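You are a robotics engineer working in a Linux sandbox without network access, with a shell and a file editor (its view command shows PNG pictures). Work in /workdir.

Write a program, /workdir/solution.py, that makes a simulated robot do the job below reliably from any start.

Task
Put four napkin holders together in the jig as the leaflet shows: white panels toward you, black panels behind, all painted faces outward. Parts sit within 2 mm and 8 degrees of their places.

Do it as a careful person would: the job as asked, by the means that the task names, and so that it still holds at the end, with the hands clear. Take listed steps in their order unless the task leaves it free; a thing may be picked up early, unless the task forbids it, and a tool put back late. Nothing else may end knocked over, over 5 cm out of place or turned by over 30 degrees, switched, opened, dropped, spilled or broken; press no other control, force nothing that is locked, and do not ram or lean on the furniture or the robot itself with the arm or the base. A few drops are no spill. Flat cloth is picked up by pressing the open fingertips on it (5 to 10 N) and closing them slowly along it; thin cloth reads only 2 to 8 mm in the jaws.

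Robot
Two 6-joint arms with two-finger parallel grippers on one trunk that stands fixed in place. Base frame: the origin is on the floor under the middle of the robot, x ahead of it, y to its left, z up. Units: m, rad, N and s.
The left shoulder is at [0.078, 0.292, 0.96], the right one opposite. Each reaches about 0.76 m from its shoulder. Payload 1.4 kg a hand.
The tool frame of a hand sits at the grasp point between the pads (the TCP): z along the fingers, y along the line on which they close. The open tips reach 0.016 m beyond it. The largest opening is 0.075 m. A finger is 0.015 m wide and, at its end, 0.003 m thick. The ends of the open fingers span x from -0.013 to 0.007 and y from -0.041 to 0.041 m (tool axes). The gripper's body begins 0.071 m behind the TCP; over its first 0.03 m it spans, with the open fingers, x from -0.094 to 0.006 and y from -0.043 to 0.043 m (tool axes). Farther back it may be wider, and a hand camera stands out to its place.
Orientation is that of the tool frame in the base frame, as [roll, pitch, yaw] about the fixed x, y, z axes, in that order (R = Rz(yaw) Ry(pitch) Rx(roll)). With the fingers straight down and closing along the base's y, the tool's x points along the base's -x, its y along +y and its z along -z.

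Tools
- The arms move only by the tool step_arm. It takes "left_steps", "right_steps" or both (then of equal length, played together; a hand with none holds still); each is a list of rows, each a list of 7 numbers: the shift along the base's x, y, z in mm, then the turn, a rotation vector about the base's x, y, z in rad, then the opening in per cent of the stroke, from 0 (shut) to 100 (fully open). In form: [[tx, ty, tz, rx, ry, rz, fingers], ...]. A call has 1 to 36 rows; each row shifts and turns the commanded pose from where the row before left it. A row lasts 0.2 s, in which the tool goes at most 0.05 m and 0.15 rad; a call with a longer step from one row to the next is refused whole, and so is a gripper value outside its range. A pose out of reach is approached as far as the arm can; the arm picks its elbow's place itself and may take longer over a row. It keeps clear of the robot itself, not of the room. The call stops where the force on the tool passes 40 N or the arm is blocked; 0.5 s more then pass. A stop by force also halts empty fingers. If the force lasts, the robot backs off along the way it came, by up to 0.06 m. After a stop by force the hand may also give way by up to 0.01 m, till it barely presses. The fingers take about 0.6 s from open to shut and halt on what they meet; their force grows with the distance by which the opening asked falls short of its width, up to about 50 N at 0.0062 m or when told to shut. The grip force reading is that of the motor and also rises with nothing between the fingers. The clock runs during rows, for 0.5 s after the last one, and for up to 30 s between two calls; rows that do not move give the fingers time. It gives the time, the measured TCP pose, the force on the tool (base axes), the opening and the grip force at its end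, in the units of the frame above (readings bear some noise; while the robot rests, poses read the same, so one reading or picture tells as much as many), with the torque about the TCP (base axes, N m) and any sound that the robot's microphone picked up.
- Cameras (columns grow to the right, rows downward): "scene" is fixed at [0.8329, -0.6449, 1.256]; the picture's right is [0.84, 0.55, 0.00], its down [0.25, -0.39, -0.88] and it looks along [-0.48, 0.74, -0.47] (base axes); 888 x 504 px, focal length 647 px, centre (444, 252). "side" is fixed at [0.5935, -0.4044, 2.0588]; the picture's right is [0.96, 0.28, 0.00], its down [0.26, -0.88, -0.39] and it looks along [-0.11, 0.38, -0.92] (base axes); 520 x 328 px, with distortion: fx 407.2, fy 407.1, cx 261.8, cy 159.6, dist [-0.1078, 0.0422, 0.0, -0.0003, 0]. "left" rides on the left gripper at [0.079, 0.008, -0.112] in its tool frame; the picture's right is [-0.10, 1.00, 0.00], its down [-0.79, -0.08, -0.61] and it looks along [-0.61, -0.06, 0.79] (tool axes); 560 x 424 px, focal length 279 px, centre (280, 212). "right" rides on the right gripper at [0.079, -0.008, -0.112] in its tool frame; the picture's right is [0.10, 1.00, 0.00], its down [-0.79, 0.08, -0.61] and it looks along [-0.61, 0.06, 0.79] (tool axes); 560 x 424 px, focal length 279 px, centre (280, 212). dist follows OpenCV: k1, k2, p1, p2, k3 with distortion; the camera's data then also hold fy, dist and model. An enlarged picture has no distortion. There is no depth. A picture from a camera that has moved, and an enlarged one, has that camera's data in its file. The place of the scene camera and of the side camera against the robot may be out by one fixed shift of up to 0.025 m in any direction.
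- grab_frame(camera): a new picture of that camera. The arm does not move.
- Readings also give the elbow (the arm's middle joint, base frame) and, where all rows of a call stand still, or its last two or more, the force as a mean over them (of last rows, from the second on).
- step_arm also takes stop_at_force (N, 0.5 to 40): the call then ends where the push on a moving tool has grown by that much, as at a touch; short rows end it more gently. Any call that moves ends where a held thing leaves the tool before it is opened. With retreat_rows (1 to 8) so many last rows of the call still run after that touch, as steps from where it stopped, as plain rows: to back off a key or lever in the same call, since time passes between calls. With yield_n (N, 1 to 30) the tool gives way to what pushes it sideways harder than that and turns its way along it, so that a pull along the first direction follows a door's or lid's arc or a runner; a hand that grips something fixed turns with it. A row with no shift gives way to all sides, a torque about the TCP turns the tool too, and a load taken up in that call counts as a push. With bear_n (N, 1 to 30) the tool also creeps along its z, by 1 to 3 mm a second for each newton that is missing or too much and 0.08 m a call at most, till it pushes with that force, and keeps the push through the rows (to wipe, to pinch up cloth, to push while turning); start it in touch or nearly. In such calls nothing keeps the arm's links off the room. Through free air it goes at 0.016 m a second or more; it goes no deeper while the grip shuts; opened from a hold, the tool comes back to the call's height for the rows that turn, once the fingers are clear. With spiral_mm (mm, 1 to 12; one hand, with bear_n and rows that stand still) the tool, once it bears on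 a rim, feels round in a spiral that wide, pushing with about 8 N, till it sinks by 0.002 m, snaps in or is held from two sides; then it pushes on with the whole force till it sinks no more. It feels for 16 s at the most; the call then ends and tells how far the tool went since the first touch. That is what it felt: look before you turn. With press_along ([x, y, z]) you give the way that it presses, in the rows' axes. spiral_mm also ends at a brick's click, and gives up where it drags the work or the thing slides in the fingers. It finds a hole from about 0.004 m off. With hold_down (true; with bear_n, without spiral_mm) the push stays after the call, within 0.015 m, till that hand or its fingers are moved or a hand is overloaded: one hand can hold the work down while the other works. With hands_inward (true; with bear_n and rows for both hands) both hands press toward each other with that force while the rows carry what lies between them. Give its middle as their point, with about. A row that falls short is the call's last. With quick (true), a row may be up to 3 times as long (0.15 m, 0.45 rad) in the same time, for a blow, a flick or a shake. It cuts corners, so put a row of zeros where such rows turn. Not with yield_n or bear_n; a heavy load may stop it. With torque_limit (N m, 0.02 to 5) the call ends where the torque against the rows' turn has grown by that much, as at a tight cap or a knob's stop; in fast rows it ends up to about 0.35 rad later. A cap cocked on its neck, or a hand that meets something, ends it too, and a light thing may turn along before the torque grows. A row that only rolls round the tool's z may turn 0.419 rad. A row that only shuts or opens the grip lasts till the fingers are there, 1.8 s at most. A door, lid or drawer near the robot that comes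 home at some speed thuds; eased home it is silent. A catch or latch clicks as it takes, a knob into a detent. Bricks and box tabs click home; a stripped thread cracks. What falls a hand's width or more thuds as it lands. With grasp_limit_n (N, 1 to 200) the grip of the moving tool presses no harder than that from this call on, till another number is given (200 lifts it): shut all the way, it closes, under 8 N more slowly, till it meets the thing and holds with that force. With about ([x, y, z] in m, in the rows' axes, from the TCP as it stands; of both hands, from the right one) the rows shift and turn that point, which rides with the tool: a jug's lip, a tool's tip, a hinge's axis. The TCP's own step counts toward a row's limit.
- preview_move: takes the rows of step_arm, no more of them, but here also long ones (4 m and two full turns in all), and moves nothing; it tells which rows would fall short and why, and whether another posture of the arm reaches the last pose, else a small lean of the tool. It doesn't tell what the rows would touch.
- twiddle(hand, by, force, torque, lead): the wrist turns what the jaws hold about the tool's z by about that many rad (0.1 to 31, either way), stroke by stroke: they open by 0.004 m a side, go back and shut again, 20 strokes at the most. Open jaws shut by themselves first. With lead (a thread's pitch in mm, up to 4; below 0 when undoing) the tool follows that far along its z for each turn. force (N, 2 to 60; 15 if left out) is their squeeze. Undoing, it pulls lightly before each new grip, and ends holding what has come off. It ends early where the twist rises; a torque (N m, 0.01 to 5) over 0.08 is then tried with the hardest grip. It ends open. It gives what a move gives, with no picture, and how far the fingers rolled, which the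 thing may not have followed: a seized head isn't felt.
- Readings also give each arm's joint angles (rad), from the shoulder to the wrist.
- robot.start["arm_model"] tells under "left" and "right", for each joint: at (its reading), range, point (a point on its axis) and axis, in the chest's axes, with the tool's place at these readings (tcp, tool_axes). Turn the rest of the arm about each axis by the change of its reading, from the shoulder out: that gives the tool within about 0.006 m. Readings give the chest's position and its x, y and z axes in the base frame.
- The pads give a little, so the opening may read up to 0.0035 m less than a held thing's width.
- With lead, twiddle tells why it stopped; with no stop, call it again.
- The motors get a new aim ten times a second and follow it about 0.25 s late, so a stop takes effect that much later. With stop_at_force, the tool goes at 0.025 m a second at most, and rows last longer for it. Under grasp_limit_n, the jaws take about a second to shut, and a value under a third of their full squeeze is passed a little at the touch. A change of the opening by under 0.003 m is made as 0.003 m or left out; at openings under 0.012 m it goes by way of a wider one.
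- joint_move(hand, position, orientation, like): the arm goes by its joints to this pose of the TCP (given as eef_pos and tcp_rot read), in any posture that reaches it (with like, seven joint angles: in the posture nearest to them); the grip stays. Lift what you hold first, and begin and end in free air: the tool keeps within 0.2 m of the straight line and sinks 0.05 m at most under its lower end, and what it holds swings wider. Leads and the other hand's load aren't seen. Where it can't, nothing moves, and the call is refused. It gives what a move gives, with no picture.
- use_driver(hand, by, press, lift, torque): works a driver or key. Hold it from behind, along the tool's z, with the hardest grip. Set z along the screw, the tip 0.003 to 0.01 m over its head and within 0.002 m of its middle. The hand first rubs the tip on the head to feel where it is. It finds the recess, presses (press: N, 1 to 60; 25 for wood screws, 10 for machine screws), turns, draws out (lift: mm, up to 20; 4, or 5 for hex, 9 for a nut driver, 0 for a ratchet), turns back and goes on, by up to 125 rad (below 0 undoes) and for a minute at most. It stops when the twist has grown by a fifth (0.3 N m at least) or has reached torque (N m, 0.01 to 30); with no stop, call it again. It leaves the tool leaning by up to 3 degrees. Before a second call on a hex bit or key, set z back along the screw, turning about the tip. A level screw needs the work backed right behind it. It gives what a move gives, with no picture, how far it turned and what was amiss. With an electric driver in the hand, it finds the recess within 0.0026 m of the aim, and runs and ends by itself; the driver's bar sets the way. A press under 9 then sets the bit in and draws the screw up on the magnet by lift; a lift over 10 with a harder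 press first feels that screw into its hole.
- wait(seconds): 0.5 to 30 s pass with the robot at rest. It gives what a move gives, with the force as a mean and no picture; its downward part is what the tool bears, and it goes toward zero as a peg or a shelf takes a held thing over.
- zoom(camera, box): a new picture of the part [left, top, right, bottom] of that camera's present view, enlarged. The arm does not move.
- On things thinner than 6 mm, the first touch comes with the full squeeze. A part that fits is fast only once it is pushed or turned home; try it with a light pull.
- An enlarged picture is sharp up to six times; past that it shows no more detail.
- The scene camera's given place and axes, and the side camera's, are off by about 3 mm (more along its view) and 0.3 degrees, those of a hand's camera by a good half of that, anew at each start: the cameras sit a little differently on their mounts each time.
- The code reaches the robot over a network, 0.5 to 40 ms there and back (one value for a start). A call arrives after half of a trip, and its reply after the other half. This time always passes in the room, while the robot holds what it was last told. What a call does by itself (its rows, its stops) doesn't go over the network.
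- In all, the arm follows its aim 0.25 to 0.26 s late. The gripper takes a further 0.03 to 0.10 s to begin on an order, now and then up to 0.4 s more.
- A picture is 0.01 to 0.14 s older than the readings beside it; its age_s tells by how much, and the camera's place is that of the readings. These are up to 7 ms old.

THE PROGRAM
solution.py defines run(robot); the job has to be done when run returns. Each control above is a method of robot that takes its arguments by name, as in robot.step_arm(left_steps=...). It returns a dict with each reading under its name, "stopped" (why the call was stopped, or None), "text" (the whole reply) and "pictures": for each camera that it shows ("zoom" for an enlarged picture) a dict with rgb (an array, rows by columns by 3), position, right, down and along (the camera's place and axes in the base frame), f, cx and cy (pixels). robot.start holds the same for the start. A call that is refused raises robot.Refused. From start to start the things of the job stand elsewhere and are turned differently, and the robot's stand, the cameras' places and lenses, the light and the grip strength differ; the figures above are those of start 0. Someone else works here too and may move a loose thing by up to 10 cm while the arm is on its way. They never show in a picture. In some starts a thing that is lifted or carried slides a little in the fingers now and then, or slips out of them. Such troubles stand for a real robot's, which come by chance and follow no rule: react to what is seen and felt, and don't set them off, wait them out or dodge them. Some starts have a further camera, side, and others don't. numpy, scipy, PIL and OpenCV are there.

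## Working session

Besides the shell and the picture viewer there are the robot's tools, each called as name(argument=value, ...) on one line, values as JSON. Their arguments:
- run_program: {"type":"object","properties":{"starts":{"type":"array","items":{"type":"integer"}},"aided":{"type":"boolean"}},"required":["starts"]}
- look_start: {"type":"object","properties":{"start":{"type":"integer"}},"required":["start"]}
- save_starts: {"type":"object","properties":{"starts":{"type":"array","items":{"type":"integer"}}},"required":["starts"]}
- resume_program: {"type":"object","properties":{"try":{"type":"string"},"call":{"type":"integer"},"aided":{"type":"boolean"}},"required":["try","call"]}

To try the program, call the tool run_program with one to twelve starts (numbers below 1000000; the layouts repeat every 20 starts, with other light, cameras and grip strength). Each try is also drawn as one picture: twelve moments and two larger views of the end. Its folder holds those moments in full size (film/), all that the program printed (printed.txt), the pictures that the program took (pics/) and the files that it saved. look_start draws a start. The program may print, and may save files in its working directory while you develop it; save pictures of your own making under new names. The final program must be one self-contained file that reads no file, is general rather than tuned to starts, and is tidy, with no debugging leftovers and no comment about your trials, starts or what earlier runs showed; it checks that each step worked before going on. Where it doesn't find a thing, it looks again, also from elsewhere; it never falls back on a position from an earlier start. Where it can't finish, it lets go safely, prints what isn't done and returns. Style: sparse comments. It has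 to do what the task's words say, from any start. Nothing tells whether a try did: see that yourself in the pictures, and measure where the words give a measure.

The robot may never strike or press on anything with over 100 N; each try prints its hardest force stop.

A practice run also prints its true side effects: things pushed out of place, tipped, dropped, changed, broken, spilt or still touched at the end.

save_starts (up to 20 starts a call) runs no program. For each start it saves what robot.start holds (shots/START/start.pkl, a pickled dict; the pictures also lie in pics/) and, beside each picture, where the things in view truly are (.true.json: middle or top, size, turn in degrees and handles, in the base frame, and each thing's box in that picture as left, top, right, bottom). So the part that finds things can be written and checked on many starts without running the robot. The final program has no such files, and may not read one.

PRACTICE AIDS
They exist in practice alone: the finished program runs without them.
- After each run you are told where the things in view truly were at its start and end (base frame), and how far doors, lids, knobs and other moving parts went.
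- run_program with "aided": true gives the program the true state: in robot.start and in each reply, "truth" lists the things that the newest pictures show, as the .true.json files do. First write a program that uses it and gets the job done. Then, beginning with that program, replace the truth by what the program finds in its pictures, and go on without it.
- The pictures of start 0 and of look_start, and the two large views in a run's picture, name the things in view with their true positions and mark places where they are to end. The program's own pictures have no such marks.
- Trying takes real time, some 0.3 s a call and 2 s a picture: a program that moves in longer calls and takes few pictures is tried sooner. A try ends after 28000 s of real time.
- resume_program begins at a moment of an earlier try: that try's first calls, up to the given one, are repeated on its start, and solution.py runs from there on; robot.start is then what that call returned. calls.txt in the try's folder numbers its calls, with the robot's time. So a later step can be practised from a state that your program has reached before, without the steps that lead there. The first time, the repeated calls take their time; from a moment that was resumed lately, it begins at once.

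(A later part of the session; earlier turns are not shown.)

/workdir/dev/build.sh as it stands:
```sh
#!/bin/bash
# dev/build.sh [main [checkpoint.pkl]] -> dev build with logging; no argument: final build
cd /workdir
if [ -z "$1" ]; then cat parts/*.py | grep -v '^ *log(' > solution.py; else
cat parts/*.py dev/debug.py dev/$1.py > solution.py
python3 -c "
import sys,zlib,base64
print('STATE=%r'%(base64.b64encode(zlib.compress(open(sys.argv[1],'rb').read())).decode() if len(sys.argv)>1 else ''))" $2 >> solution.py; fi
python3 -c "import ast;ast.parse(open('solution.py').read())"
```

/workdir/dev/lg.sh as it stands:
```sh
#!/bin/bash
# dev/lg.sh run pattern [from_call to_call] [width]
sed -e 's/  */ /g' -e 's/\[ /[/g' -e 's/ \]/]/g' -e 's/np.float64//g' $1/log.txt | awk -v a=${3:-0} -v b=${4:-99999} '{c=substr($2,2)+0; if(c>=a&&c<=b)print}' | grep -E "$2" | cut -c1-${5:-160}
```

```bash
cd /workdir && cat parts/f_plan.py | grep -v '^ *log('
```

```text
# ---------------------------------------------------------------- choosing grips

HALF_TURN = rot("z", math.pi)
REGRIP = 20.0
UPRIGHT = 20 * DEG
STRIDE, GYRATIONS = 4 * MM, (30 * MM, 60 * MM)
NEAR, FAR = 0.2, 0.7


class Grips:
    """Tool poses in a part's frame, the width that they hold, and what speaks against each."""

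    def __init__(self, poses, width, cost):
        self.poses, self.width, self.cost = poses, width, cost + np.zeros(len(poses))
        self.opening = min(width + 0.011, STROKE)

    def where(self, chosen):
        return Grips(self.poses[chosen], self.width, self.cost[chosen])

    def best(self, extra, count):
        """The cheapest few, once this is added to their cost."""
        total = self.cost + extra
        return Grips(self.poses, self.width, total).where(np.argsort(total)[:min(count, np.isfinite(total).sum())])


def edge_grips(top, width, depth, places):
    """Across a lying part whose upper face has the frame top, with the fingertips this deep."""
    along, tilt, cant, veer, flip = grid(np.array(places) * MM, np.arange(-58.5, 59, 6.5) * DEG,
                                         np.array([0, 9, -9]) * DEG, np.array([0, 8, -8]) * DEG, [0, math.pi])
    height = -depth + 6.3 * MM * abs(np.sin(tilt)) - 0.44 * width * abs(np.sin(cant))
    poses = shift(along, 0, height) @ rot("z", veer) @ rot("x", cant) @ rot("z", flip) @ rot("y", math.pi + tilt)
    outmost = abs(along) + width / 2 * abs(veer)
    cost = tilt ** 2 + 20 * abs(along) + 8 * abs(cant) + 10 * abs(veer) + 500 * np.maximum(outmost - 0.042, 0)
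    fits = (outmost < 0.047) & ((veer == 0) | (abs(tilt) > 0.7) & (abs(along) > 0.03))
    return Grips(top @ poses @ shift(z=-0.016), width, cost).where(fits)


def face_grips():
    """On the faces of a panel, from all round its rim."""
    rim = np.array([(x, z) for x in (-38, -26, -13, 0, 13, 26, 38) for z in (11, 57)]
                   + [(x, z) for x in (-38, 38) for z in (26, 42)]
                   + [(x, z) for x in (-49, -45, 45, 49) for z in (52, 58)]) * MM
    spot, tilt, flip = grid(range(len(rim)), np.arange(-180, 180, 7.5) * DEG, [0, math.pi])
    x, z = rim[spot.astype(int)].T
    poses = shift(x, 0, z) @ rot("y", math.pi + tilt) @ rot("z", flip)
    tips, roots = (abs(carry(poses, [[0, 0, depth]])[:, 0] - [0, 0, 0.0344]) for depth in (0.016, -0.024))
    fits = (tips[:, 0] < 0.044) & (tips[:, 2] < 0.028) & ((roots[:, 0] > 0.05) | (roots[:, 2] > 0.0344))
    return Grips(poses, 0.003, 0.5 * tilt ** 2 + 15 * abs(x) + 5000 * np.maximum(abs(x) - 0.04, 0)).where(fits)


GRIPS = {"base": [edge_grips(top, 0.05, 0.0047, [0, 4, -4, 15, -15, 28, -28, 36, -36, 42, -42, 46, -46])
                  for top in FACES["base"]],
         "white": [face_grips()] + [edge_grips(top, 0.069, 0.0027, [0, 6, -6]) for top in FACES["white"]]}
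GRIPS["black"] = GRIPS["white"]


class Place:
    """Where a part belongs: a pocket of the jig, or a pair of slots in the base that lies in a pocket."""

    def __init__(self, name, kind, T, pocket=None):
        self.name, self.kind, self.local, self.pocket = name, kind, T, pocket
        self.part, self.rightings, self.alarms = None, 0, 0

    @property
    def T(self):
        if self.pocket is None:
            return self.local
        return (self.pocket.part.T if self.pocket.part else self.pocket.local) @ self.local

    def variants(self):
        return [self.T, self.T @ HALF_TURN] if self.kind == "base" else [self.T]


def rise(kind):
    """How far a part is lifted before it travels."""
    return 0.045 if kind == "base" else 0.095


def leans(part, grips):
    return grips.width < 0.01 and part.top[2, 2] > 0.1


def approach(part, grips, back):
    """Tool poses this far back from grips: the jaws come from above, but slide along the faces of a part that leans."""
    tools = part.T @ grips.poses
    return tools @ shift(z=-back) if leans(part, grips) else shift(z=back) @ tools


def held(arm):
    return Grips(arm.grasp[None], arm.width, 0)


def effort(arm, tools, opening, lift, bodies, slack=0, stretch=False):
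    """Cost of working at each tool pose and rising from it; infinite where the arm cannot. Slack trims the margins."""
    q = arm.joints(shift(z=np.array([0, 0.15, 0.5, 1]) * lift)[:, None] @ tools)
    margin = leeway(q, stretch).min(0) + 0.05 * slack
    able = np.flatnonzero(margin > 0)
    for level in q:
        if len(able):
            able = able[arm.room(level[able], bodies, opening) > -(0.4 + 1.5 * slack) * MM]
    cost = np.full(len(tools), np.inf)
    # The robot's own guard halts a hand that comes close to the trunk.
    hand = carry(arm.root @ forward(q[0, able])[-1], hand_skin(opening)[0])
    cramped = 25 * MM - clearance(hand, 0, [Body(TRUNK, arm.cell.chest)], 25 * MM)
    cost[able] = np.where(cramped < 18 * MM, 30000 * cramped ** 2, np.inf)
    cost[able] += 0.15 / (margin[able] + 0.05) + 8 * stretch * np.maximum(0.6 - q[0, able, 2], 0)
    return cost


def blindness(arm, tools, cost, part, bodies):
    """These costs of tool poses at a lying part, raised where other things hide the part from the hand's camera."""
    able = np.flatnonzero(np.isfinite(cost))
    marks = carry(part.top, grid((-1, 0, 1), (-1, 1), 0).T * part.half)
    eyes = (shift(z=0.02) @ tools[able] @ arm.mount)[:, None, :3, 3]
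    lines = np.linspace(marks, eyes, 24, axis=2)[:, :, 2:-4].reshape(-1, 18, 3)
    hidden = clearance(lines, 3 * MM, bodies, 1 * MM).reshape(-1, len(marks)) < 0
    return cost + np.bincount(able, 30 * hidden.mean(1) ** 2, len(cost))


def snags(tools, opening, cost, bodies):
    """These costs of tool poses, raised where fingertips that stray a little would land on something."""
    able, points = np.flatnonzero(np.isfinite(cost)), hand_skin(opening)[0]
    tips = carry(tools[able], points[points[:, 2] > 5 * MM])
    strays = np.hstack([tips + corner * [2 * MM, 2 * MM, 0] for corner in CORNERS])
    return cost + np.bincount(able, 10 * (clearance(strays, 0, bodies) < -1 * MM), len(cost))


def apart(holding, grips):
    """The room that each grip leaves to a hand that holds the part, also on its way in."""
    first = Body(finger_solids(min(holding.width + 0.021, STROKE)) + PALM, shift(z=1) @ holding.poses[0])
    points, margins = hand_skin(min(grips.width + 0.023, STROKE))
    tools = shift(z=1) @ grips.poses
    return np.min([clearance(carry(tools @ shift(z=-back), points), margins + 4 * MM, [first])
                   for back in (0, 0.02, 0.045)], axis=0)


def relief(points, bodies):
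    """How high the bodies stand at these points, as seen from far above."""
    view = View(dict(rgb=np.zeros((1, 1, 3)), f=100, cx=0.5, cy=0.5, position=(0, 0, 100),
                     right=(1, 0, 0), down=(0, -1, 0), along=(0, 0, -1)))
    return 100 - view.cast(points[..., :2] * [1, -1], bodies)[0]


def track(part, spot, way, gyration):
    """Level poses of a part's top, stride by stride, as it slides and turns before a fingertip that goes this way."""
    poses = [part.level() @ inv(part.T) @ part.top]
    inward = way @ poses[0][:3, :3]
    for stride in range(50):
        normal = poses[-1][:3, :3] @ inward
        lever = np.cross(spot + stride * STRIDE * way - poses[-1][:3, 3], normal)[2]
        if abs(lever) > abs(inward[[1, 0, 2]]) @ part.half:
            break
        turn = STRIDE * (normal @ way) / (gyration ** 2 + lever ** 2)
        poses.append(nudged(poses[-1], turn * np.r_[gyration ** 2 * normal, 0, 0, lever]))
    return np.array(poses)


def shoves(part):
    """Spots on a part's upright sides, each with the way into it and tool poses from which shut fingertips push."""
    count, middle = 30000, part.top @ shift(z=-part.half[2])
    limits = (-math.pi, 0, -math.pi, 0), (math.pi, 1.1, math.pi, 7 * MM)
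    heading, tilt, roll, depth = random.uniform(*limits, (count, 4)).T
    tools = rot("z", heading) @ rot("y", math.pi - tilt) @ rot("z", roll)
    ends = carry(tools, np.vstack([solid.corners for solid in finger_solids(0)[::3]]))
    for side in np.vstack([np.eye(3), -np.eye(3)]):
        way = -middle[:3, :3] @ side * [1, 1, 0]
        if norm(way) < 0.7:
            continue
        way /= norm(way)
        front = ends[np.arange(count), (ends @ (way - [0, 0, 1.4])).argmax(1)]
        flanks = ends - front[:, None]
        overhang = (flanks @ way / np.maximum(flanks[..., 2], 3 * MM)).max(1)
        starts = -front - np.outer(5 * MM + overhang * (depth + part.half[2]), way) - np.outer(depth, [0, 0, 1])
        along = np.eye(3)[abs(np.cross(way, [0, 0, 1]) @ middle[:3, :3]).argmax()]
        for aside in (0, 0.35, -0.35, 0.7, -0.7):
            spot = carry(middle, (side + aside * along) * part.half)
            cost = tilt ** 2 + 25 * overhang ** 2 + 3 * abs(aside) + 1000 * (7 * MM - depth)
            yield Grips(shift(*(spot + starts).T) @ tools, 0, cost).where(overhang < 1.2), spot, [way]


class Planner:
    def __init__(self, cell):
        self.cell, self.failures, self.tried = cell, 0, []

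    def surroundings(self, *without):
        return self.cell.scene(*without) + [self.cell.trunk()]

    def picking(self, arm, part, grips, slack=0):
        lift, bodies = rise(part.kind), self.surroundings(part)
        cost = effort(arm, part.T @ grips.poses, grips.opening, lift, bodies, slack, stretch=grips.width > 0.01)
        for back in (0.03, 0.06) if leans(part, grips) else ():
            cost += effort(arm, approach(part, grips, back), grips.opening, 0, bodies, slack)
        if grips.width < 0.01:
            return cost
        tools = part.T @ grips.poses
        return blindness(arm, tools, snags(tools, grips.opening, cost, bodies), part, bodies)

    @functools.cache
    def setter(self, place):
        """The arm that is most at ease over a panel's place. Only this one leaves the other room to watch."""
        poses = GRIPS[place.kind][0].poses
        tools = place.T @ poses[poses[:, 2, 2] < -0.85]
        return max(self.cell.arms, key=lambda arm: leeway(arm.joints(shift(z=rise(place.kind)) @ tools)).max())

    def placing(self, arm, part, grips, place, slack=0):
        """Cost of setting a part in its place with each grip, for each way round."""
        cost = np.full((len(place.variants()), len(grips.poses)), np.inf)
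        if place.pocket and not part.seat and arm is not self.setter(place):
            return cost
        steady = ((abs(grips.poses[:, 0, 3]) < 0.031 + 0.005 * slack) & (grips.poses[:, 2, 2] < -0.6 + 0.06 * slack)
                  & (abs(grips.poses[:, 1, 1]) > 0.9))
        bodies = self.surroundings(part)
        for row, T in zip(cost, place.variants()):
            row[steady] = effort(arm, T @ grips.poses[steady], grips.opening - 0.003, rise(part.kind), bodies, slack)
        return cost

    def setters(self, arm, part, place, count):
        """The best grips with which this arm can set a part in its place."""
        grips = GRIPS[part.kind][0]
        return grips.best(self.placing(arm, part, grips, place).min(0), count)

    def righting(self, place):
        """The arm and the tool pose for taking hold of a panel in its place, near where a hand is now."""
        options = []
        for arm in self.cell.arms:
            grips = GRIPS[place.kind][0]
            cost = grips.cost + self.placing(arm, place.part, grips, place, slack=1)[0]
            for k in np.flatnonzero(np.isfinite(cost)):
                tool = place.T @ grips.poses[k]
                options.append((cost[k] + 30 * amiss(arm.tool, shift(z=0.045) @ tool), arm, tool))
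        if not options:
            raise Setback(f"the {place.name} {place.kind} panel leans out of reach")
        return min(options, key=lambda option: option[0])[1:]

    @staticmethod
    def covers(part, place):
        """Whether a loose part is in the way of a place."""
        column = np.vstack([carry(shift(z=z) @ place.T, SKINS[place.kind]) for z in (0, 0.006, 0.012)])
        return clearance(column[None], 0, [part])[0] < 3 * MM

    def open_places(self, part, places):
        others = [other for other in self.cell.loose() if other is not part]
        return [place for place in places if not any(self.covers(other, place) for other in others)]

    def onward(self, arm, part, grips, places):
        """Cost of getting a part from each grip of this arm into one of the places."""
        if part.kind == "base" and grips.poses[0, 2, 2] < 0:
            cost = np.full(len(grips.poses), REGRIP)
        else:
            own = any(len(self.setters(arm, part, place, 1).poses) for place in places)
            cost = np.full(len(grips.poses), (2 if own else 3) * REGRIP)
            for place in places:
                final = self.setters(arm.other, part, place, 6)
                for k in range(len(final.poses)):
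                    spare = apart(final.where([k]), grips)
                    cost = np.minimum(cost, np.where(spare > 3 * MM, REGRIP + final.cost[k] - 100 * spare + 2, np.inf))
        for place in self.open_places(part, places):
            cost = np.minimum(cost, self.placing(arm, part, grips, place).min(0))
        return cost

    def fetch(self, part, places, slack=0):
        """The cheapest way to pick a part up, as an arm and a grip, or None."""
        options = []
        for arm, grips in itertools.product(self.cell.arms, GRIPS[part.kind]):
            grips = grips.best(self.picking(arm, part, grips, slack), 400)
            if len(grips.poses):
                whim = random.uniform(0, 1.5 * self.failures + 1e-9, len(grips.poses))
                options.append((arm, grips.best(self.onward(arm, part, grips, places) + whim, 1)))
        return min(options, key=lambda option: option[1].cost[0], default=None)

    def resting_spot(self, arm, pockets):
        """A tool pose that lays the held base on free table, whence it can be taken to a pocket."""
        part, bodies = arm.load, self.surroundings()
        x, y, yaw = grid(np.arange(-0.42, 0.43, 0.03), np.arange(-0.16, 0.17, 0.025), np.arange(0, 360, 15) * DEG)
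        spots = shift(x, y, 0.0055) @ rot("z", yaw)
        rim = carry(spots, part.skin * [1, 1, 0] + [0, 0, 0.004])
        spots = spots[(rim[..., 1].min(1) > TABLE_EDGE) & (clearance(rim, 0, bodies) > 9 * MM)]
        closing = arm.grasp[:3, 1] * np.sign(arm.grasp[1, 1])
        grasp = rot("x", -math.atan2(closing[2], closing[1])) @ arm.grasp
        points, margins = hand_skin(0.061)
        # Where the hand would meet the table first, the base goes down with its far end leading.
        grasps = rot("y", np.arange(-12, 13, 2) * DEG) @ grasp
        lowest = np.minimum((carry(grasps, points)[..., 2] - margins).min(1), carry(grasps, arm.cargo)[..., 2].min(1))
        grasp = shift(z=-0.005 - lowest.max()) @ grasps[lowest.argmax()]
        cost = effort(arm, spots @ grasp, 0.061, 0.045, bodies)
        spots, cost = spots[np.isfinite(cost)], cost[np.isfinite(cost)]
        onward = 3 * REGRIP + 100 * norm(spots[:, :2, 3] - (self.cell.rig.floor() @ shift(0.4))[:2, 3], axis=1)
        for taker, pocket in itertools.product(self.cell.arms, pockets):
            grips = self.setters(taker, part, pocket, 4)
            for grip, extra in zip(grips.poses, grips.cost):
                onward = np.minimum(onward, effort(taker, spots @ grip, grips.opening + 0.008, 0.045, bodies) + extra)
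        if not len(spots):
            raise Setback("no free spot to lay a base on")
        return spots[np.argmin(cost + onward)] @ grasp

    def meeting(self, giver, places):
        """Where the giver should hold its part out, and the grip with which the other hand takes it."""
        taker, part, bodies = giver.other, giver.load, self.surroundings()
        grips = GRIPS[part.kind][0]
        spare = apart(held(giver), grips)
        grips = grips.best(np.where(spare > 0, -100 * spare, np.inf), 600)
        grips = grips.best(self.onward(taker, part, grips, places), 600)
        ways = shift(z=np.array([0, -0.05]))
        for count in (30, 60, 60, 150, 600):
            chosen = grips.where(grips.cost < grips.cost[:1] + REGRIP / 2) if count < 600 else grips
            chosen = chosen.best(random.uniform(0, count / 100, len(chosen.cost)), count)
            spots = random.uniform((0.28, -0.2, 0.88), (0.52, 0.2, 1.05), (20000, 3))
            poses = shift(*carry(self.cell.rig.floor(), spots).T)
            poses[:, :3, :3] = Rotation.random(len(poses), random).as_matrix()
            poses = poses[poses[:, 1, 3] > TABLE_EDGE + 0.05]
            q = giver.joints(poses @ giver.grasp @ ways[:, None])
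            keep = np.flatnonzero(leeway(q).min(0) > 0.15)[:60000 // count]
            poses, own, q = poses[keep], leeway(q[:, keep]).min(0), q[0, keep]
            reach = taker.joints(poses[:, None] @ chosen.poses @ ways[:, None, None])
            other = leeway(reach).min(0)
            cost = (0.3 / own + abs(q - giver.q) @ LEVERS + 6 * poses[:, 2, 3])[:, None] + chosen.cost
            cost = np.where(other > 0.1, cost + 0.3 / np.maximum(other, 0.1), np.inf)
            cheapest = np.argsort(cost, axis=None)[:min(150, np.isfinite(cost).sum())]
            for i, k in zip(*np.unravel_index(cheapest, cost.shape)):
                if (giver.room(q[i, None], bodies, cargo=giver.cargo)[0] > TRANSIT
                        and taker.room(reach[:, i, k], bodies + giver.bodies(q[i])[1:]).min() > 1.5 * TRANSIT):
                    return q[i], chosen.where([k])
        raise Setback("the hands find no way to meet")

    def dumping(self, arm):
        """A tool pose that brings the held part down onto free table, as flat as may be."""
        x, y, heading, tilt, roll = random.uniform((-0.4, -0.15, -3.2, 0, -3.2), (0.4, 0.15, 3.2, 1, 3.2), (4000, 5)).T
        tools = shift(x, y) @ rot("z", heading) @ rot("y", math.pi - tilt) @ rot("z", roll)
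        tools[:, 2, 3] = 2 * MM - carry(tools, arm.cargo)[..., 2].min(1)
        cargo, bodies = carry(tools, arm.cargo), self.surroundings()
        free = (clearance(cargo * [1, 1, 0] + [0, 0, 0.01], 0, bodies) > 9 * MM) & (cargo[..., 1].min(1) > TABLE_EDGE)
        cost = effort(arm, tools[free], arm.width + 0.009, 0.045, bodies) + 100 * cargo[free, :, 2].max(1)
        if not np.isfinite(cost).any():
            raise Setback("no free spot to lay a part on")
        return tools[free][np.argmin(cost)]

    def yields(self, part, way):
        """Whether a lying part is free to slide a little this way."""
        points = carry(part.top, part.underside * [1, 1, 0.5]) + 6 * MM * way
        return clearance(points[None], 0, self.cell.scene(part))[0] > 0

    def draws(self, part):
        """Tool poses from which the shut fingertips can draw a lying part along by its face.

        Upright fingertips hold by friction. Slanted ones slide, so they start beside a slot and hook a corner into it.
        """
        count = 100000
        hook = (random.uniform(size=count) < 0.95) & (part.kind == "base")
        heading, roll = random.uniform(-math.pi, math.pi, (2, count))
        tilt = np.where(hook, random.uniform(0.5, 1.1, count), random.uniform(-UPRIGHT, UPRIGHT, count))
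        tools = rot("z", heading) @ rot("y", math.pi - tilt) @ rot("z", roll * hook)
        tips = carry(tools, grid((-0.0055, 0.0055), (-0.003, 0.003), (0.016, 0.01)).T)
        weight = np.exp((tips[..., 2].min(1, keepdims=True) - tips[..., 2]) / (0.2 * MM))
        lowest = np.einsum("nk,nkc->nc", weight / weight.sum(1, keepdims=True), tips)
        flanks = tips - lowest[:, None]
        blunt = (abs(flanks[..., :2]) * [0.25, 0.4] - flanks[..., 2:]).max((1, 2)) > 0.1 * MM
        spots = random.uniform(-1, 1, (count, 3)) * (part.half - 10 * MM) * [1, 1, 0]
        spots[hook] = np.sign(spots[hook]) * [0.028, 0.015, 0]
        tools[:, :3, 3] = spots - lowest
        under = carry(part.top, part.underside)
        gaps = np.minimum(clearance(under[:, None], 0, self.surroundings(part)), under[:, 2] - under[:, 2].min())
        borne = part.underside[gaps < 2.5 * MM, None, :2] + grid((-MM, MM), (-MM, MM)).T
        sides = ConvexHull(borne.reshape(-1, 2)).equations
        overhang = np.maximum((spots[:, :2] @ sides[:, :2].T + sides[:, 2]).max(1) + 3 * MM, 0)
        free = np.where(spots[:, 1] > 0, self.yields(part, part.top[:3, 1]), self.yields(part, -part.top[:3, 1]))
        cost = tilt ** 2 + 20 * norm(spots, axis=1) + 600 * overhang + 40 * (hook & ~free)
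        return Grips(shift(z=0.002) @ part.top @ tools, 0, cost).where(~(hook & blunt))

    def slides(self, part, spot, way, gyration):
        """The poses in which a part comes to rest along its track, up to shortly before anything blocks it."""
        levels, thickness, tops = track(part, spot, way, gyration), 2 * part.half[2], []
        grounds = carry(levels @ inv(levels[0]) @ part.top, part.underside)
        grounds[..., 2] = relief(grounds, self.cell.scene(part))
        for level, ground in zip(levels, grounds):
            blocked = tops and carry(inv(tops[-1]), ground)[:, 2].max() > 2.4 * MM - thickness
            if blocked or level[1, 3] < TABLE_EDGE + 0.025 or abs(level[0, 3]) > TABLE_END:
                break
            planes = ConvexHull(np.vstack([ground, [*level[:2, 3], -1]]) - level[:3, 3]).equations
            planes = planes[planes[:, 2] > 0.1]
            *normal, offset = planes[np.argmax(planes[:, 3] / planes[:, 2])]
            tops.append(nudged(level, np.r_[0, 0, (thickness - offset) / normal[2], np.cross([0, 0, 1], normal)]))
        return [top @ inv(part.top) @ part.T for top in tops[:-2]]

    def distance(self, part):
        """How far a lying part's nearest slot is from the nearest shoulder."""
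        slots = carry(inv(self.cell.rig.floor()) @ part.top, grid((-0.028, 0.028), (-0.02, 0.02), 0).T)
        return min(norm((slots - arm.root[:3, 3])[:, :2], axis=1).min() for arm in self.cell.arms)

    def prospect(self, part, T):
        """What it would cost to go on with a part that lay at T."""
        start, grips = part.T, GRIPS[part.kind][0]
        part.T = T
        ease = np.sort(np.concatenate([grips.cost + self.picking(arm, part, grips) for arm in self.cell.arms]))
        distance = self.distance(part)
        stranded = 100 * distance + 200 * (distance > FAR or not part.on_table) + 5000 * max(distance - FAR, 0)
        cost = min(ease[12] + 800 * (1 - part.top[2, 2]), stranded)
        part.T = start
        return cost

    def coaxing(self, part):
        """How to slide a part towards where it can be gripped.

        Gives the arm, the tool's first pose, its shift, whether it pushes at a side, and where the part should end.
        """
        bodies, now, best, most = self.surroundings(part), self.prospect(part, part.T), None, -np.inf
        # A propped part skids aside when pushed uphill, and fingertips on its face hold only for a short way.
        strokes = [(tools, spot, ways, True, np.clip(0.75 + 2.5 * part.top[:3, 2] @ ways[0], 0.1, 0.75))
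                   for tools, spot, ways in shoves(part)]
        if part.top[2, 2] > 0.8:
            ways, level = rot("z", np.arange(18) * 20 * DEG)[:, :3, 0], part.top[2, 2] > math.cos(5 * DEG)
            strokes.append((self.draws(part), part.top[:3, 3], ways, False, 0.9 if level else 0.25))
        strokes.sort(key=lambda stroke: -stroke[-1])
        for (tools, spot, ways, pushes, chance), arm in itertools.product(strokes, self.cell.arms):
            if chance * now <= most:
                continue
            tips = carry(tools.poses, [[0, 0, 0.016]])[:, 0]
            repeats = sum(norm(tips - tip, axis=1) < 0.01 for tip in self.tried)
            tools = tools.best(np.where(leeway(arm.joints(tools.poses), stretch=True) > 0, 80 * repeats, np.inf), 2000)
            cost = effort(arm, tools.poses, 0, 0.03, bodies + [part] * pushes, stretch=True)
            cost += 400 * np.maximum(0.55 - arm.joints(tools.poses)[:, 2], 0)
            tools = tools.best(blindness(arm, tools.poses, cost, part, bodies), 60)
            for way in ways if len(tools.poses) else ():
                able = tools
                # How much a pushed part turns depends on where it bears, so both extremes count.
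                tracks = [self.slides(part, spot, way, gyration) for gyration in GYRATIONS[:1 + pushes]]
                for stride, ends in enumerate(zip(*tracks)):
                    slide = (stride + 2) * STRIDE * way
                    q = arm.joints(shift(*slide) @ able.poses)
                    able = able.where((leeway(q, stretch=True) > 0) & (arm.room(q, bodies, 0) > -0.4 * MM))
                    gain = chance * now - 0.5 * able.cost.min(initial=np.inf) - 20 * norm(slide)
                    if gain <= most or not pushes and ends[0][2, 3] > part.T[2, 3] + 2 * MM:
                        break
                    if stride in ((7, 12, 18, 25, 35, 47) if part.on_table and not pushes else (4, 7, 10, 14, 19)):
                        for end in ends:
                            gain -= chance * self.prospect(part, end) / len(ends) if gain > most else 0
                        if gain > most:
                            best, most = (arm, able.poses[0], slide, pushes, ends[-1]), gain
        return best
```

```bash
cd /workdir && cat parts/g_job.py | grep -v '^ *log('
```

```text
# ---------------------------------------------------------------- the job

LEAN, PLAY = 1.7 * DEG, spread(0.5, (3, 0.5, 0.5))


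def squared(part, grasp):
    """A grasp as the closed jaws make it: on the part's middle plane and square to it."""
    axis = np.eye(3)[abs(grasp[:3, 1]).argmax()]
    middle = (part.solids[0].low + part.solids[0].high) / 2
    closing = grasp[:3, 1] * np.sign(grasp[:3, 1] @ axis)
    return nudged(grasp, np.r_[axis * (middle - grasp[:3, 3]), np.cross(closing, axis)])


def sits(part, place):
    limits = np.repeat([MM, DEG], 3) * ((2.5, 2.5, 2, 12, 2, 2) if place.pocket else (1.8, 1.8, 1.4, 1.8, 1.4, 1.6))
    return any(np.all(abs(gap(T, part.T)) < limits) for T in place.variants())


def lean(place):
    return abs(gap(place.T, place.part.T)[3])


class Job:
    def __init__(self, robot):
        self.cell = Cell(robot)
        self.plan = Planner(self.cell)
        rows = [[Place(f"{row} {side}", "base", shift(x, y, 0.0175))
                 for side, x in (("left", -0.064), ("right", 0.064))]
                for row, y in (("back", 0.046), ("front", -0.046))]
        slots = [("black", shift(y=0.02) @ HALF_TURN), ("white", shift(y=-0.02))]
        # The leaflet's order: all bases, then row by row from the back, black before white.
        self.steps = [rows[0] + rows[1]] + [[Place(pocket.name, kind, T, pocket) for pocket in row]
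                                            for row in rows for kind, T in slots]
        self.places = [place for step in self.steps for place in step]
        self.walls = [place for place in self.places if place.pocket]
        self.fumbles, self.doubt = 0, False

    # -- taking

    def sight(self, arm, part, needed=False):
        """Find a part again from close by. Unless that is needed, it may be hidden."""
        view = arm.shoot(arm.frame(carry(part.T, part.corners), 190))
        # Seen edge on, a lying part tells its distance worse than the arm's readings do.
        if not needed and part.top[2, 2] > 0.8 and abs((inv(part.top) @ view.T)[2, 3]) < 0.01:
            return view
        priors = [spread((0.5, 0.3, 0.2), (1, 0.2, 0.3))] if part.racked else [spread(2, 3), spread(6, 7)]
        seen = self.cell.refit(part, [view], priors)
        if seen is False or needed and not seen:
            self.cell.lose(part)
        return view

    def arrive(self, arm, part, tool, opening):
        """Go to a tool pose near a part, and tell whether the part lies as expected."""
        planned = part.T
        arm.other.park()
        arm.grip(opening)
        arm.travel(arm.joints(tool))
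        if not arm.locate().placed and part.racked:
            raise Setback("the rack is not to be made out")
        self.cell.ground(part, self.sight(arm, part, needed=part.top[2, 2] > 0.8))
        return amiss(planned, part.T) < 5 * MM

    def clasp(self, arm, part, width):
        arm.grip(0)
        if not max(width - 0.0045, 1.2 * MM) < arm.opening < width + 0.003:
            arm.grip(arm.opening + 0.009)
            raise Setback(f"the {arm.side} hand did not get the {part.kind} part")
        arm.load, arm.width, arm.grasp = part, width, squared(part, inv(part.T) @ arm.tool)
        part.racked = False
        self.cell.sync()

    def pick(self, arm, part, grip):
        lift, bodies = rise(part.kind), self.plan.surroundings(part)
        for opening in np.minimum(grip.opening + np.array([0.009, 0.004, 0]), STROKE):
            if np.isfinite(effort(arm, part.T @ grip.poses, opening, lift, bodies, stretch=True)[0]):
                break
        by_faces = grip.width < 0.01

        def tool(back):
            return approach(part, grip, back)[0]

        def look():
            return arm.locate() if by_faces else self.sight(arm, part)

        as_planned = self.arrive(arm, part, tool(0.06 if leans(part, grip) else lift), opening)
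        if not as_planned and np.isinf(effort(arm, part.T @ grip.poses, opening, lift, bodies, 1, stretch=True)[0]):
            return
        arm.steer(lambda: tool(0.04 if by_faces else 0.016), look, 2 * MM)
        arm.steer(lambda: tool(0), look, 1.5 * MM, 3, pace=5 * MM, stop_at_force=28)
        if amiss(arm.tool, tool(0)) > 5.5 * MM or not by_faces and (arm.tool - tool(0))[2, 3] > 2.8 * MM:
            arm.balk(arm.joints(tool(0)))
        self.clasp(arm, part, grip.width)
        start = arm.tool
        arm.move(shift(z=0.024 if by_faces else 0.018) @ start, pace=4 * MM)
        arm.move(shift(z=lift) @ start)

    def drag(self, part):
        """Slide a part over the table with the shut fingertips, at its side or on its face."""
        way = self.plan.coaxing(part)
        if way is None:
            self.cell.seek_leaflet()
            self.plan.failures += 1
            raise Setback(f"a {part.kind} part lies out of reach")
        arm, touch, slide, pushes, end = way
        grip = inv(part.T) @ touch
        self.plan.tried.append(carry(touch, [0, 0, 0.016]))

        def look():
            self.cell.ground(part, self.sight(arm, part))

        as_planned = self.arrive(arm, part, shift(z=0.03) @ touch, 0)
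        bodies = self.plan.surroundings(part)
        if not as_planned and np.isinf(effort(arm, part.T @ grip[None], 0, 0.03, bodies, 1.5, stretch=True)[0]):
            return
        for height in (0.012, 0.001) if pushes else (0.003,):
            arm.steer(lambda: shift(z=height) @ part.T @ grip, look, 1.8 * MM, stop_at_force=28)
        way = [arm.tool]
        if not pushes:
            tip = inv(part.top) @ part.T @ grip @ shift(z=0.016)
            hooks = -tip[2, 2] < math.cos(UPRIGHT) - 0.01
            way.append(shift(z=(part.T @ grip - arm.tool)[2, 3] - (0.011 if hooks else 0.005)) @ arm.tool)
            outward = part.top[:3, 1] * np.sign(tip[1, 3])
            way.append(shift(*outward * hooks * (0.012 if self.plan.yields(part, outward) else 0.0065)) @ way[-1])
        way.append(shift(*slide) @ way[-1])
        arm.follow(way + [shift(z=0.015) @ way[-1]], 4 * MM, stop_at_force=28)
        # Opening the jaws sheds a base whose slot has wedged on the fingertips.
        if not pushes and arm.room(arm.q[None], bodies, 0.024)[0] > 0:
            arm.grip(0.024)
        arm.move(shift(z=0.03) @ arm.tool)
        arm.grip(0 if pushes else 0.024)
        part.T = end
        self.cell.forget(part)
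        self.plan.failures += 0.5

    # -- holding

    def gauge(self, arm, views):
        """Correct the held part's pose in the hand from pictures."""
        slides = [spread((2, 0.5, 2), (0.6, 2, 0.6), arm.tool), spread((8, 3, 8), (3, 10, 3), arm.tool)]
        pads = arm.tool @ shift(z=0.01)
        swivels = pads @ rot("y", np.array([22, -22, 44, -44, 66, -66, 88, -88]) * DEG) @ inv(pads) @ arm.load.T
        if not self.cell.refit(arm.load, views, slides, swivels):
            raise Setback(f"the {arm.load.kind} part is not to be made out in the hand")
        arm.grasp = inv(arm.load.T) @ arm.tool

    @staticmethod
    def release(arm):
        start, arm.load = arm.tool, None
        arm.grip(arm.width + 0.009)
        arm.move(shift(z=0.045) @ start, pace=8 * MM)

    def lay_down(self, arm, tool):
        part = arm.load
        arm.other.park()
        arm.travel(arm.joints(shift(z=0.045) @ tool))
        arm.locate()
        arm.steer(lambda: tool, arm.locate, 1.5 * MM, 3, pace=6 * MM, stop_at_force=20)
        self.release(arm)
        part.T = shift(z=2 * part.half[2] - part.top[2, 3]) @ part.level()

    def discard(self, arm):
        part = arm.load
        self.lay_down(arm, self.plan.dumping(arm))
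        self.cell.forget(part)

    def hand_over(self, giver, places):
        taker, part = giver.other, giver.load
        q, grip = self.plan.meeting(giver, places)
        taker.park()
        giver.travel(q)
        giver.locate()
        taker.grip(grip.width + 0.023)

        def tool(back):
            return part.T @ grip.poses[0] @ shift(z=-back)

        # The taker sees the part edge on as it closes in, so it has a look at the face beforehand.
        face = part.T @ FACES[part.kind][0]
        towards = (tool(0.05) @ taker.mount - face)[:3, 3]
        towards /= norm(towards)
        normal = face[:3, 2] * np.sign(face[:3, 2] @ (towards + [0, 0, 1]))
        facing = towards + 0.8 * normal + [0, 0, 0.4]
        taker.face([face[:3, 3] + 0.006 * normal], span=(0.17, 0.24), facing=facing)
        self.gauge(giver, [taker.shoot(taker.frame(carry(part.T, part.corners), 190))])
        taker.travel(taker.joints(tool(0.05)))
        taker.steer(lambda: tool(0.035), None, 3 * MM)
        try:
            taker.steer(lambda: tool(0), None, 2 * MM, 3, pace=6 * MM, stop_at_force=20)
            self.clasp(taker, part, grip.width)
        except Setback:
            taker.move(tool(0.05), pace=8 * MM)
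            raise
        giver.load = None
        giver.grip(giver.width + 0.021)
        giver.move(giver.tool @ shift(z=-0.05), pace=8 * MM)

    # -- setting in

    def lay_in(self, arm, home, look):
        """Dip one corner of a base into its pocket, then lay it flat against the end wall and the side wall in turn."""
        corners = CORNERS * [0.05, 0.025, 0] - [0, 0, 0.0055]
        pivots = shift(*corners.T)
        edges = home @ pivots @ rot("x", -7 * DEG * CORNERS[:, 1]) @ inv(pivots)
        dips = edges @ pivots @ rot("y", 3.5 * DEG * CORNERS[:, 0]) @ inv(pivots)
        cost = effort(arm, shift(z=0.006) @ dips @ arm.grasp, 0.05, 0.01, self.plan.surroundings(), slack=1)
        k = np.argmin(cost + random.uniform(0, 0.2, 4))
        dip, edge = dips[k], edges[k]

        def tool(T, along, across, up=1.2):
            return shift(*(home[:3, :3] @ (CORNERS[k] * [along, across, 0]) + [0, 0, up]) * MM) @ T @ arm.grasp

        def heights():
            return (carry(arm.load.T, corners) - carry(home, corners))[:, 2]

        arm.steer(lambda: tool(dip, -3, -3, 7), look, 3 * MM, 2)
        for _ in range(3):
            arm.move(tool(dip, -3, -3), pace=2.5 * MM)
            look()
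            if heights()[k] < 2.5 * MM:
                break
        # It hovers meanwhile: pressed down, it would not slide, and pressed sideways, it would not sink.
        arm.follow([arm.tool, tool(dip, 4, -3), tool(edge, 3.5, -3), tool(edge, 0, -2), tool(edge, 0, 4),
                    tool(home, 0, 3.5), tool(home, 0, 0, 0), tool(home, 0, 0, -3)], 2 * MM)
        look()
        return heights().max() < 2.4 * MM

    @staticmethod
    def slot_in(arm, place, look):
        """Lower a panel's tabs into their slots; where they land beside them, lift, correct and lower again."""
        def tool(up):
            return shift(z=up) @ place.T @ arm.grasp

        def height():
            return carry(inv(place.T) @ arm.load.T, [[-0.03, 0, 0], [0.03, 0, 0]])[:, 2].max()

        arm.steer(lambda: tool(0.008), look, 1.6 * MM, 3)
        way = [arm.tool]
        for _ in range(6):
            step = damped(gap(arm.load.T, place.T)) * [1, 1, 0, 1, 1, 1]
            above = nudged(way[-1], step) if len(way) > 1 else nudged(arm.tool, step)
            depth = 0.011 if len(way) > 1 else (arm.load.T - place.T)[2, 3] + 0.0025
            arm.follow(way + [above, shift(z=-depth) @ above], 1.8 * MM)
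            look()
            if (arm.load.T - place.T)[2, 3] > 7.5 * MM:
                return False
            if (arm.load.T - place.T)[2, 3] < 3 * MM:
                for _ in range(2):
                    if height() > 1 * MM:
                        arm.move(shift(z=-0.002) @ tool(0), pace=1 * MM)
                        look()
                return height() < 3.5 * MM
            way = [arm.tool, shift(z=0.011) @ arm.tool]
        return False

    def insert(self, arm, place):
        cell, part, helper = self.cell, arm.load, arm.other
        way = np.argmin(self.plan.placing(arm, part, held(arm), place, slack=1))

        def tool(height):
            return shift(z=height) @ place.variants()[way] @ arm.grasp

        helper.park()
        arm.travel(arm.joints(tool(rise(part.kind))))
        arm.locate()
        around = carry(place.T, grid((-0.06, 0.06), (-0.03, 0.03), (-0.005, 0.02)).T)
        if place.pocket:
            arm.move(tool(0.03))
            helper.face(carry(place.T, grid((-0.04, 0, 0.04), 0, 0.004).T), span=(0.16, 0.24),
                        facing=(0, -0.82, 0.57), bodies=arm.bodies(arm.joints(tool(0))))

        def second_view():
            points = np.vstack([around, carry(part.T, part.corners)])
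            return [helper.locate(helper.frame(points))] if place.pocket else []

        def look():
            views = [arm.locate(arm.frame(around, 260))] + second_view()
            if not any(view.placed for view in views):
                raise Setback("the jig is not to be made out")
            if place.pocket:
                cell.refit(place.pocket.part, views, [spread((0.3, 0.3, 0.02), (0.02, 0.02, 0.3))])
            self.gauge(arm, views)
            return views

        for _ in range(4):
            self.verify(look())
            if not np.isfinite(self.plan.placing(arm, part, held(arm), place, slack=1.5)[way, 0]):
                raise Setback(f"the {part.kind} part lies badly in the hand")
            arm.steer(lambda: tool(0.014), look, 4 * MM)
            if self.slot_in(arm, place, look) if place.pocket else self.lay_in(arm, place.variants()[way], look):
                break
            arm.move(shift(z=0.016) @ arm.tool, pace=5 * MM)
        else:
            raise Setback(f"the {part.kind} part does not go in")
        self.release(arm)
        cell.wait(1.5)
        views = [arm.locate(arm.frame(around, 260))] + second_view()
        if not cell.refit(part, views, [PLAY if place.pocket else spread(1, 1.5), spread(5, 6)]):
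            cell.lose(part)
        if not sits(part, place):
            raise Setback(f"the {part.kind} part does not sit")
        if not place.pocket:
            part.T = part.T @ HALF_TURN if way else part.T
            part.T = nudged(place.T, gap(place.T, part.T) * [1, 1, 0, 0, 0, 1])
        place.part, part.seat, self.plan.failures = part, place, 0
        arm.barred, helper.barred, self.plan.tried = [], [], []
        self.verify(views, place)
        self.steady(place)

    # -- keeping the panels up

    def overlook(self):
        """Pictures of the holders from both sides."""
        views = []
        for arm in self.cell.nearest_arms(np.zeros(3))[::-1]:
            arm.other.park()
            with contextlib.suppress(Setback):
                arm.face([[0, 0, 0.1]], span=(0.2, 0.28), facing=(-0.45 if arm.side == "left" else 0.45, -0.45, 0.77))
                views.append(arm.locate(arm.frame(grid((-0.13, 0.13), (-0.09, 0.09), (0, 0.09)).T)))
        if not any(view.placed for view in views):
            raise Setback("the holders are not to be made out")
        return views

    def upset(self, views, *known):
        """The places whose panels, by these pictures, do not stand as they should."""
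        views = [view for view in views if view.placed]
        for place in self.walls[::-1]:
            if place.part and views and place not in known:
                before = place.part.T
                seen = self.cell.refit(place.part, views, [PLAY])
                if seen is False or not sits(place.part, place):
                    place.part.T = before
                    yield place

    def verify(self, views, *known):
        """Check on the standing panels in passing. A glimpse can only raise a doubt."""
        for place in self.upset(views, *known):
            place.alarms += 1
            if place.alarms <= 2:
                self.doubt = True
                raise Setback(f"the {place.name} {place.kind} panel seems to have left its place")

    def inspect(self):
        """Look the holders over, and open the places whose panels have left them."""
        for place in self.upset(self.overlook()):
            self.cell.forget(place.part)
            place.part = None
        self.doubt = False

    def right(self, place):
        """The slots leave a panel room to lean; taking hold of it from above sets it upright."""
        place.rightings += 1
        arm, tool = self.plan.righting(place)
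        raised = shift(z=0.045) @ tool
        if arm.room(arm.joints(np.array([tool, raised])), arm.other.bodies()).min() < TRANSIT:
            arm.other.park()
        arm.grip(0.021)
        arm.travel(arm.joints(raised))
        arm.steer(lambda: raised, arm.locate, 2 * MM)
        arm.steer(lambda: shift(z=0.002) @ tool, arm.locate, 1.5 * MM, 2, pace=6 * MM, stop_at_force=20)
        arm.grip(0)
        arm.width, place.part.T = 0.003, place.T
        arm.move(shift(z=-0.002) @ arm.tool)
        self.release(arm)
        self.cell.wait(1.5)
        self.verify([arm.locate(arm.frame(carry(place.T, grid((-0.06, 0.06), (-0.045, 0.045), (0, 0.04)).T), 260))])

    def steady(self, touched=None):
        """Set upright the panels that lean, the worst first; True if there was none."""
        for count in itertools.count():
            leaning = [place for place in self.walls if place.part and place.rightings < 12
                       and lean(place) > LEAN * (0.85 if place is touched else 1)]
            if not leaning:
                return count == 0
            touched = max(leaning, key=lean)
            self.right(touched)

    # -- the whole

    def deliver(self, arm):
        """Set the held part in; where this grip is unfit or has failed twice, change it."""
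        part, plan = arm.load, self.plan
        places = plan.open_places(part, self.due(part.kind))
        if not places or self.fumbles >= 5:
            return self.discard(arm)
        if arm.width > 0.01:
            with contextlib.suppress(Setback):
                self.gauge(arm, [arm.shoot(arm.frame(carry(part.T, part.corners)))])
        costs = [plan.placing(arm, part, held(arm), place, slack=1).min() for place in places]
        if np.isfinite(costs).any() and self.fumbles != 2:
            return self.insert(arm, places[np.argmin(costs)])
        if part.kind == "base" and arm.grasp[2, 2] < 0:
            return self.lay_down(arm, plan.resting_spot(arm, [pocket for pocket in self.steps[0] if not pocket.part]))
        return self.hand_over(arm, places)

    def choose(self, places):
        """Pick up the most fitting part for one of these places, or make one fit to be picked up."""
        cell, plan, kind, options = self.cell, self.plan, places[0].kind, []
        for part in cell.loose(kind):
            way = plan.fetch(part, places)
            # A tight grip has to do for a part that leans, or that will not be drawn away from the trunk.
            if not way and (part.top[2, 2] < 0.8 or plan.failures > 1 and plan.distance(part) < NEAR):
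                way = plan.fetch(part, places, slack=1) or plan.fetch(part, places, slack=2.5)
            if not way and part.racked:
                continue
            cost = way[1].cost[0] if way else 5 * REGRIP + random.uniform(0, 1 + 10 * plan.failures)
            cost -= 6 * REGRIP * any(plan.covers(part, place) for place in places) + 3 * REGRIP * (not part.racked)
            # Far black panels go first, while the hand can lean over the jig; near white ones while places are many.
            options.append((cost + {"base": 0, "black": -2000, "white": 100}[kind] * part.T[1, 3], part, way))
        if not options:
            cell.seek_leaflet()
            raise Setback(f"the {kind} parts are out of reach")
        _, part, way = min(options, key=lambda option: option[0])
        try:
            if way:
                self.pick(way[0], part, way[1])
            else:
                self.drag(part)
        except Setback:
            # It may have been nudged or misjudged, so it is looked for afresh.
            if part in cell.loose() and not part.racked:
                cell.forget(part)
            raise

    def withdraw(self):
        """Let go of what has tumbled in the jaws, and lift the hands that are down among things."""
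        for arm in self.cell.arms:
            if not arm.load and not arm.asked and arm.opening > 1.5 * MM:
                arm.grip(0.03)
            if arm.room(arm.q[None], self.cell.scene(), cargo=arm.cargo)[0] < TRANSIT:
                arm.move(shift(z=0.045) @ arm.tool, pace=8 * MM)

    def due(self, kind=None):
        """The open places of the first step that is not held up by a stray part of another kind."""
        steps = [[place for place in step if not place.part and kind in (None, place.kind)] for step in self.steps]
        for places in filter(None, steps):
            strays = [part for part in self.cell.loose() if part.kind != places[0].kind]
            if not places[0].pocket or not any(self.plan.covers(part, place) for part in strays for place in places):
                return places
        return next(filter(None, steps), [])

    def recover(self):
        """Find the missing parts. A panel that turns out to stand in its place stays there."""
        places = [place for place in self.places if not place.part]
        try:
            self.cell.search(RACKS + [(place.kind, place.T) for place in places])
        except Setback:
            self.plan.failures += 2
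            raise
        for place in places:
            for part in self.cell.loose(place.kind):
                if place.pocket and sits(part, place):
                    place.part, part.seat = part, place

    def advance(self):
        """Do what comes next; True once all is done and checked."""
        holder = next((arm for arm in self.cell.arms if arm.load), None)
        if self.doubt:
            self.inspect()
        elif self.cell.missing():
            self.recover()
        elif holder:
            self.deliver(holder)
        elif self.due():
            self.choose(self.due())
        else:
            self.inspect()
            return not self.due() and self.steady()
        return False

    def work(self):
        for _ in range(250):
            try:
                if self.plan.failures:
                    self.withdraw()
                if self.advance():
                    return
                self.fumbles = 0
            except (Setback, self.cell.robot.Refused) as reason:
                self.plan.failures += 1
                self.fumbles += 1
                if self.plan.failures > 16:
                    raise
        raise Setback("the work makes no headway")

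    def leave(self):
        """Lay down whatever is still held, and take the hands clear."""
        for arm in sorted(self.cell.arms, key=lambda arm: arm.load is not None) * 2:
            with contextlib.suppress(Setback, self.cell.robot.Refused):
                self.withdraw()
                if arm.load:
                    self.discard(arm)
                arm.park()


def run(robot):
    job = Job(robot)
    try:
        job.cell.survey()
        job.work()
    except Exception as reason:
        print(f"Stopped: {reason}.")
    if job.cell.rig:
        job.leave()
    undone = [f"{place.name} {place.kind}" for place in job.places if not place.part or lean(place) > 1.5 * LEAN]
    print(f"Not done: {', '.join(undone)}." if undone else "The four napkin holders are put together.")
```

```bash
cd /workdir && cat dev/mockall.sh; grep -n "Dummy" -A6 dev/mock.py | head -70
```

```text
#!/bin/bash
# dev/mockall.sh first last
cd /workdir; m=$(( ($1+$2)/2 ))
(OMP_NUM_THREADS=1 python3 dev/mock.py $(seq $1 $m) > tmp/m1.txt 2>&1 & OMP_NUM_THREADS=1 python3 dev/mock.py $(seq $((m+1)) $2) > tmp/m2.txt 2>&1; wait)
cat tmp/m1.txt tmp/m2.txt | grep -E "^[0-9]+ |Error" | cut -c1-${3:-220}
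22:class Dummy: placed=True
23:Arm.locate=lambda s,b=None:Dummy(); Arm.shoot=lambda s,b=None:Dummy()
24-def refit(self,part,views,priors,others=()):
25-    if part not in [a.load for a in self.arms]:
26-        for p in JOB.places:
27-            if p.kind==part.kind and not p.part:
28-                for T in p.variants():
29-                    if amiss(T,part.T)<.008: part.T=T
```

```bash
cd /workdir && sed -i 's/^class Dummy: placed=True/class Dummy: placed=True; T=shift(z=1.0)/' dev/mock.py && (timeout 570 dev/mockall.sh 0 19 2>&1 | tail -25)
```

```text
0 ok 17s sim 940 pL iL|pL iL|pL iL|pR lR pL iL|pL hL hR iL|pL hL hR iL|pL iL|pL iL|pL hL hR iL|pR hR iL|pL iL|pL iL|
1 ok 33s sim 822 pR iR|pR iR|pR iR|d pL lL pR iR|pR iR|pR hR hL iR|pR iR|pR iR|pR iR|pR iR|pR iR|pR iR|
2 ok 32s sim 1017 pL iL|pR iR|pL lL pL iL|d d d pR lR pL iL|pL hL hR iL|pL hL hR iL|pL iL|pL iL|pL hL hR iL|pR hR iL|pL iL|pL iL|
3 ok 20s sim 944 pR iR|pL iL|pR iR|pL iL|pL hL hR iL|pL hL hR iL|pL iL|pL iL|pL hL hR iL|pR hR iL|pL iL|pL iL|
4 ok 19s sim 923 pL iL|pL iL|pR iR|pL iL|pL hL hR iL|pL hL hR iL|pL iL|pL iL|pL hL hR iL|pR hR iL|pL iL|pL iL|
5 ok 49s sim 958 pL iL|pL iL|pR iR|d pL iL|pL hL hR iL|pL hL hR iL|pL iL|pL iL|pL hL hR iL|pR hR iL|pL iL|pL iL|
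6 ok 17s sim 964 pR iR|pL iL|pL iL|pR lR pL iL|pL hL hR iL|pL hL hR iL|pL iL|pL iL|pL hL hR iL|pR hR iL|pL iL|pL iL|
7 ok 59s sim 844 pR iR|pL lL pR iR|pR lR pR iR|d d pL lL pR iR|pR iR|pR iR|pR iR|pR iR|pR iR|pR iR|pR iR|pR iR|
8 ok 18s sim 951 pL iL|pL iL|pL iL|pR lR pL iL|pL hL hR iL|pL hL hR iL|pL iL|pL iL|pL hL hR iL|pR hR iL|pL iL|pL iL|
9 ok 30s sim 982 pL iL|d pR iR|pL iL|pR lR pL iL|pL hL hR iL|pL hL hR iL|pL iL|pL iL|pL hL hR iL|pR hR iL|pL iL|pL iL|
10 ok 19s sim 929 pL iL|pL iL|pR iR|pR lR pL iL|pL hL hR iL|pL hL hR iL|pL iL|pL iL|pL hL hR iL|pR hR iL|pL iL|pL iL|
11 ok 34s sim 1023 pR iR|pL iL|d d pR lR pR iR|d pL iL|pL hL hR iL|pL hL hR iL|pL iL|pL iL|pL hL hR iL|pR hR iL|pL iL|pL iL|
12 ok 31s sim 979 pL iL|pL iL|pR iR|d d pR lR pL iL|pL hL hR iL|pL hL hR iL|pL iL|pL iL|pL hL hR iL|pR hR iL|pL iL|pL iL|
13 ok 16s sim 952 pL iL|pL iL|pL iL|pR lR pL iL|pL hL hR iL|pL hL hR iL|pL iL|pL iL|pL hL hR iL|pL hL hR iL|pL iL|pL iL|
14 ok 21s sim 942 pL iL|pL iL|pL iL|d pR lR pL iL|pL hL hR iL|pL hL hR iL|pL iL|pL iL|pL hL hR iL|pR hR iL|pL iL|pL iL|
15 ok 24s sim 952 pL iL|pL iL|pR iR|d pR lR pL iL|pL hL hR iL|pL hL hR iL|pL iL|pL iL|pL hL hR iL|pR hR iL|pL iL|pL iL|
16 ok 15s sim 916 pL iL|pL lL pL iL|pL iL|pL iL|pL hL hR iL|pL hL hR iL|pL iL|pL iL|pL hL hR iL|pR hR iL|pL iL|pL iL|
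17 ok 21s sim 1060 pL iL|pR lR pL iL|pR lR pL iL|pL lL pL iL|pL hL hR iL|pL hL hR iL|pL iL|pL iL|pL hL hR iL|pL hL hR iL|pL iL|pL iL|
18 ok 11s sim 700 pR iR|pR iR|pR iR|pL lL pR iR|pR iR|pR iR|pR iR|pR iR|pR iR|pR iR|pR iR|pR iR|
19 ok 24s sim 1058 pL iL|pR iR|pL iL|d d d pR lR pL iL|pL hL hR iL|pL hL hR iL|pL iL|pL iL|pL hL hR iL|pR hR iL|pL iL|pL iL|
```

```bash
cd /workdir && dev/lg.sh runs/066_start527 "SETBACK|INSERT" | head -30; dev/lg.sh runs/066_start521 "SETBACK" | head; dev/lg.sh runs/066_start526 "SETBACK" | head
```

```text
 120.2 c45 INSERT right base
 187.8 c100 SETBACK the base part does not go in
 189.5 c102 INSERT right base
 240.9 c150 SETBACK the base part does not go in
 278.8 c174 INSERT right base
 383.2 c245 INSERT right base
 482.6 c308 INSERT right base
 650.3 c394 INSERT right base
 701.8 c429 INSERT right black
 794.9 c486 INSERT right black
 870.9 c529 INSERT right white
 943.0 c576 INSERT right white
1021.3 c625 INSERT right black
1126.8 c689 INSERT right black
1200.4 c733 INSERT right white
1299.8 c798 INSERT right white
 604.3 c372 SETBACK the back left white panel seems to have left its place
 653.8 c349 SETBACK the black part is not to be made out in the hand
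1353.0 c734 SETBACK the back right black panel seems to have left its place
```

```bash
cd /workdir && dev/build.sh main_t
```

```text
(no output)
```

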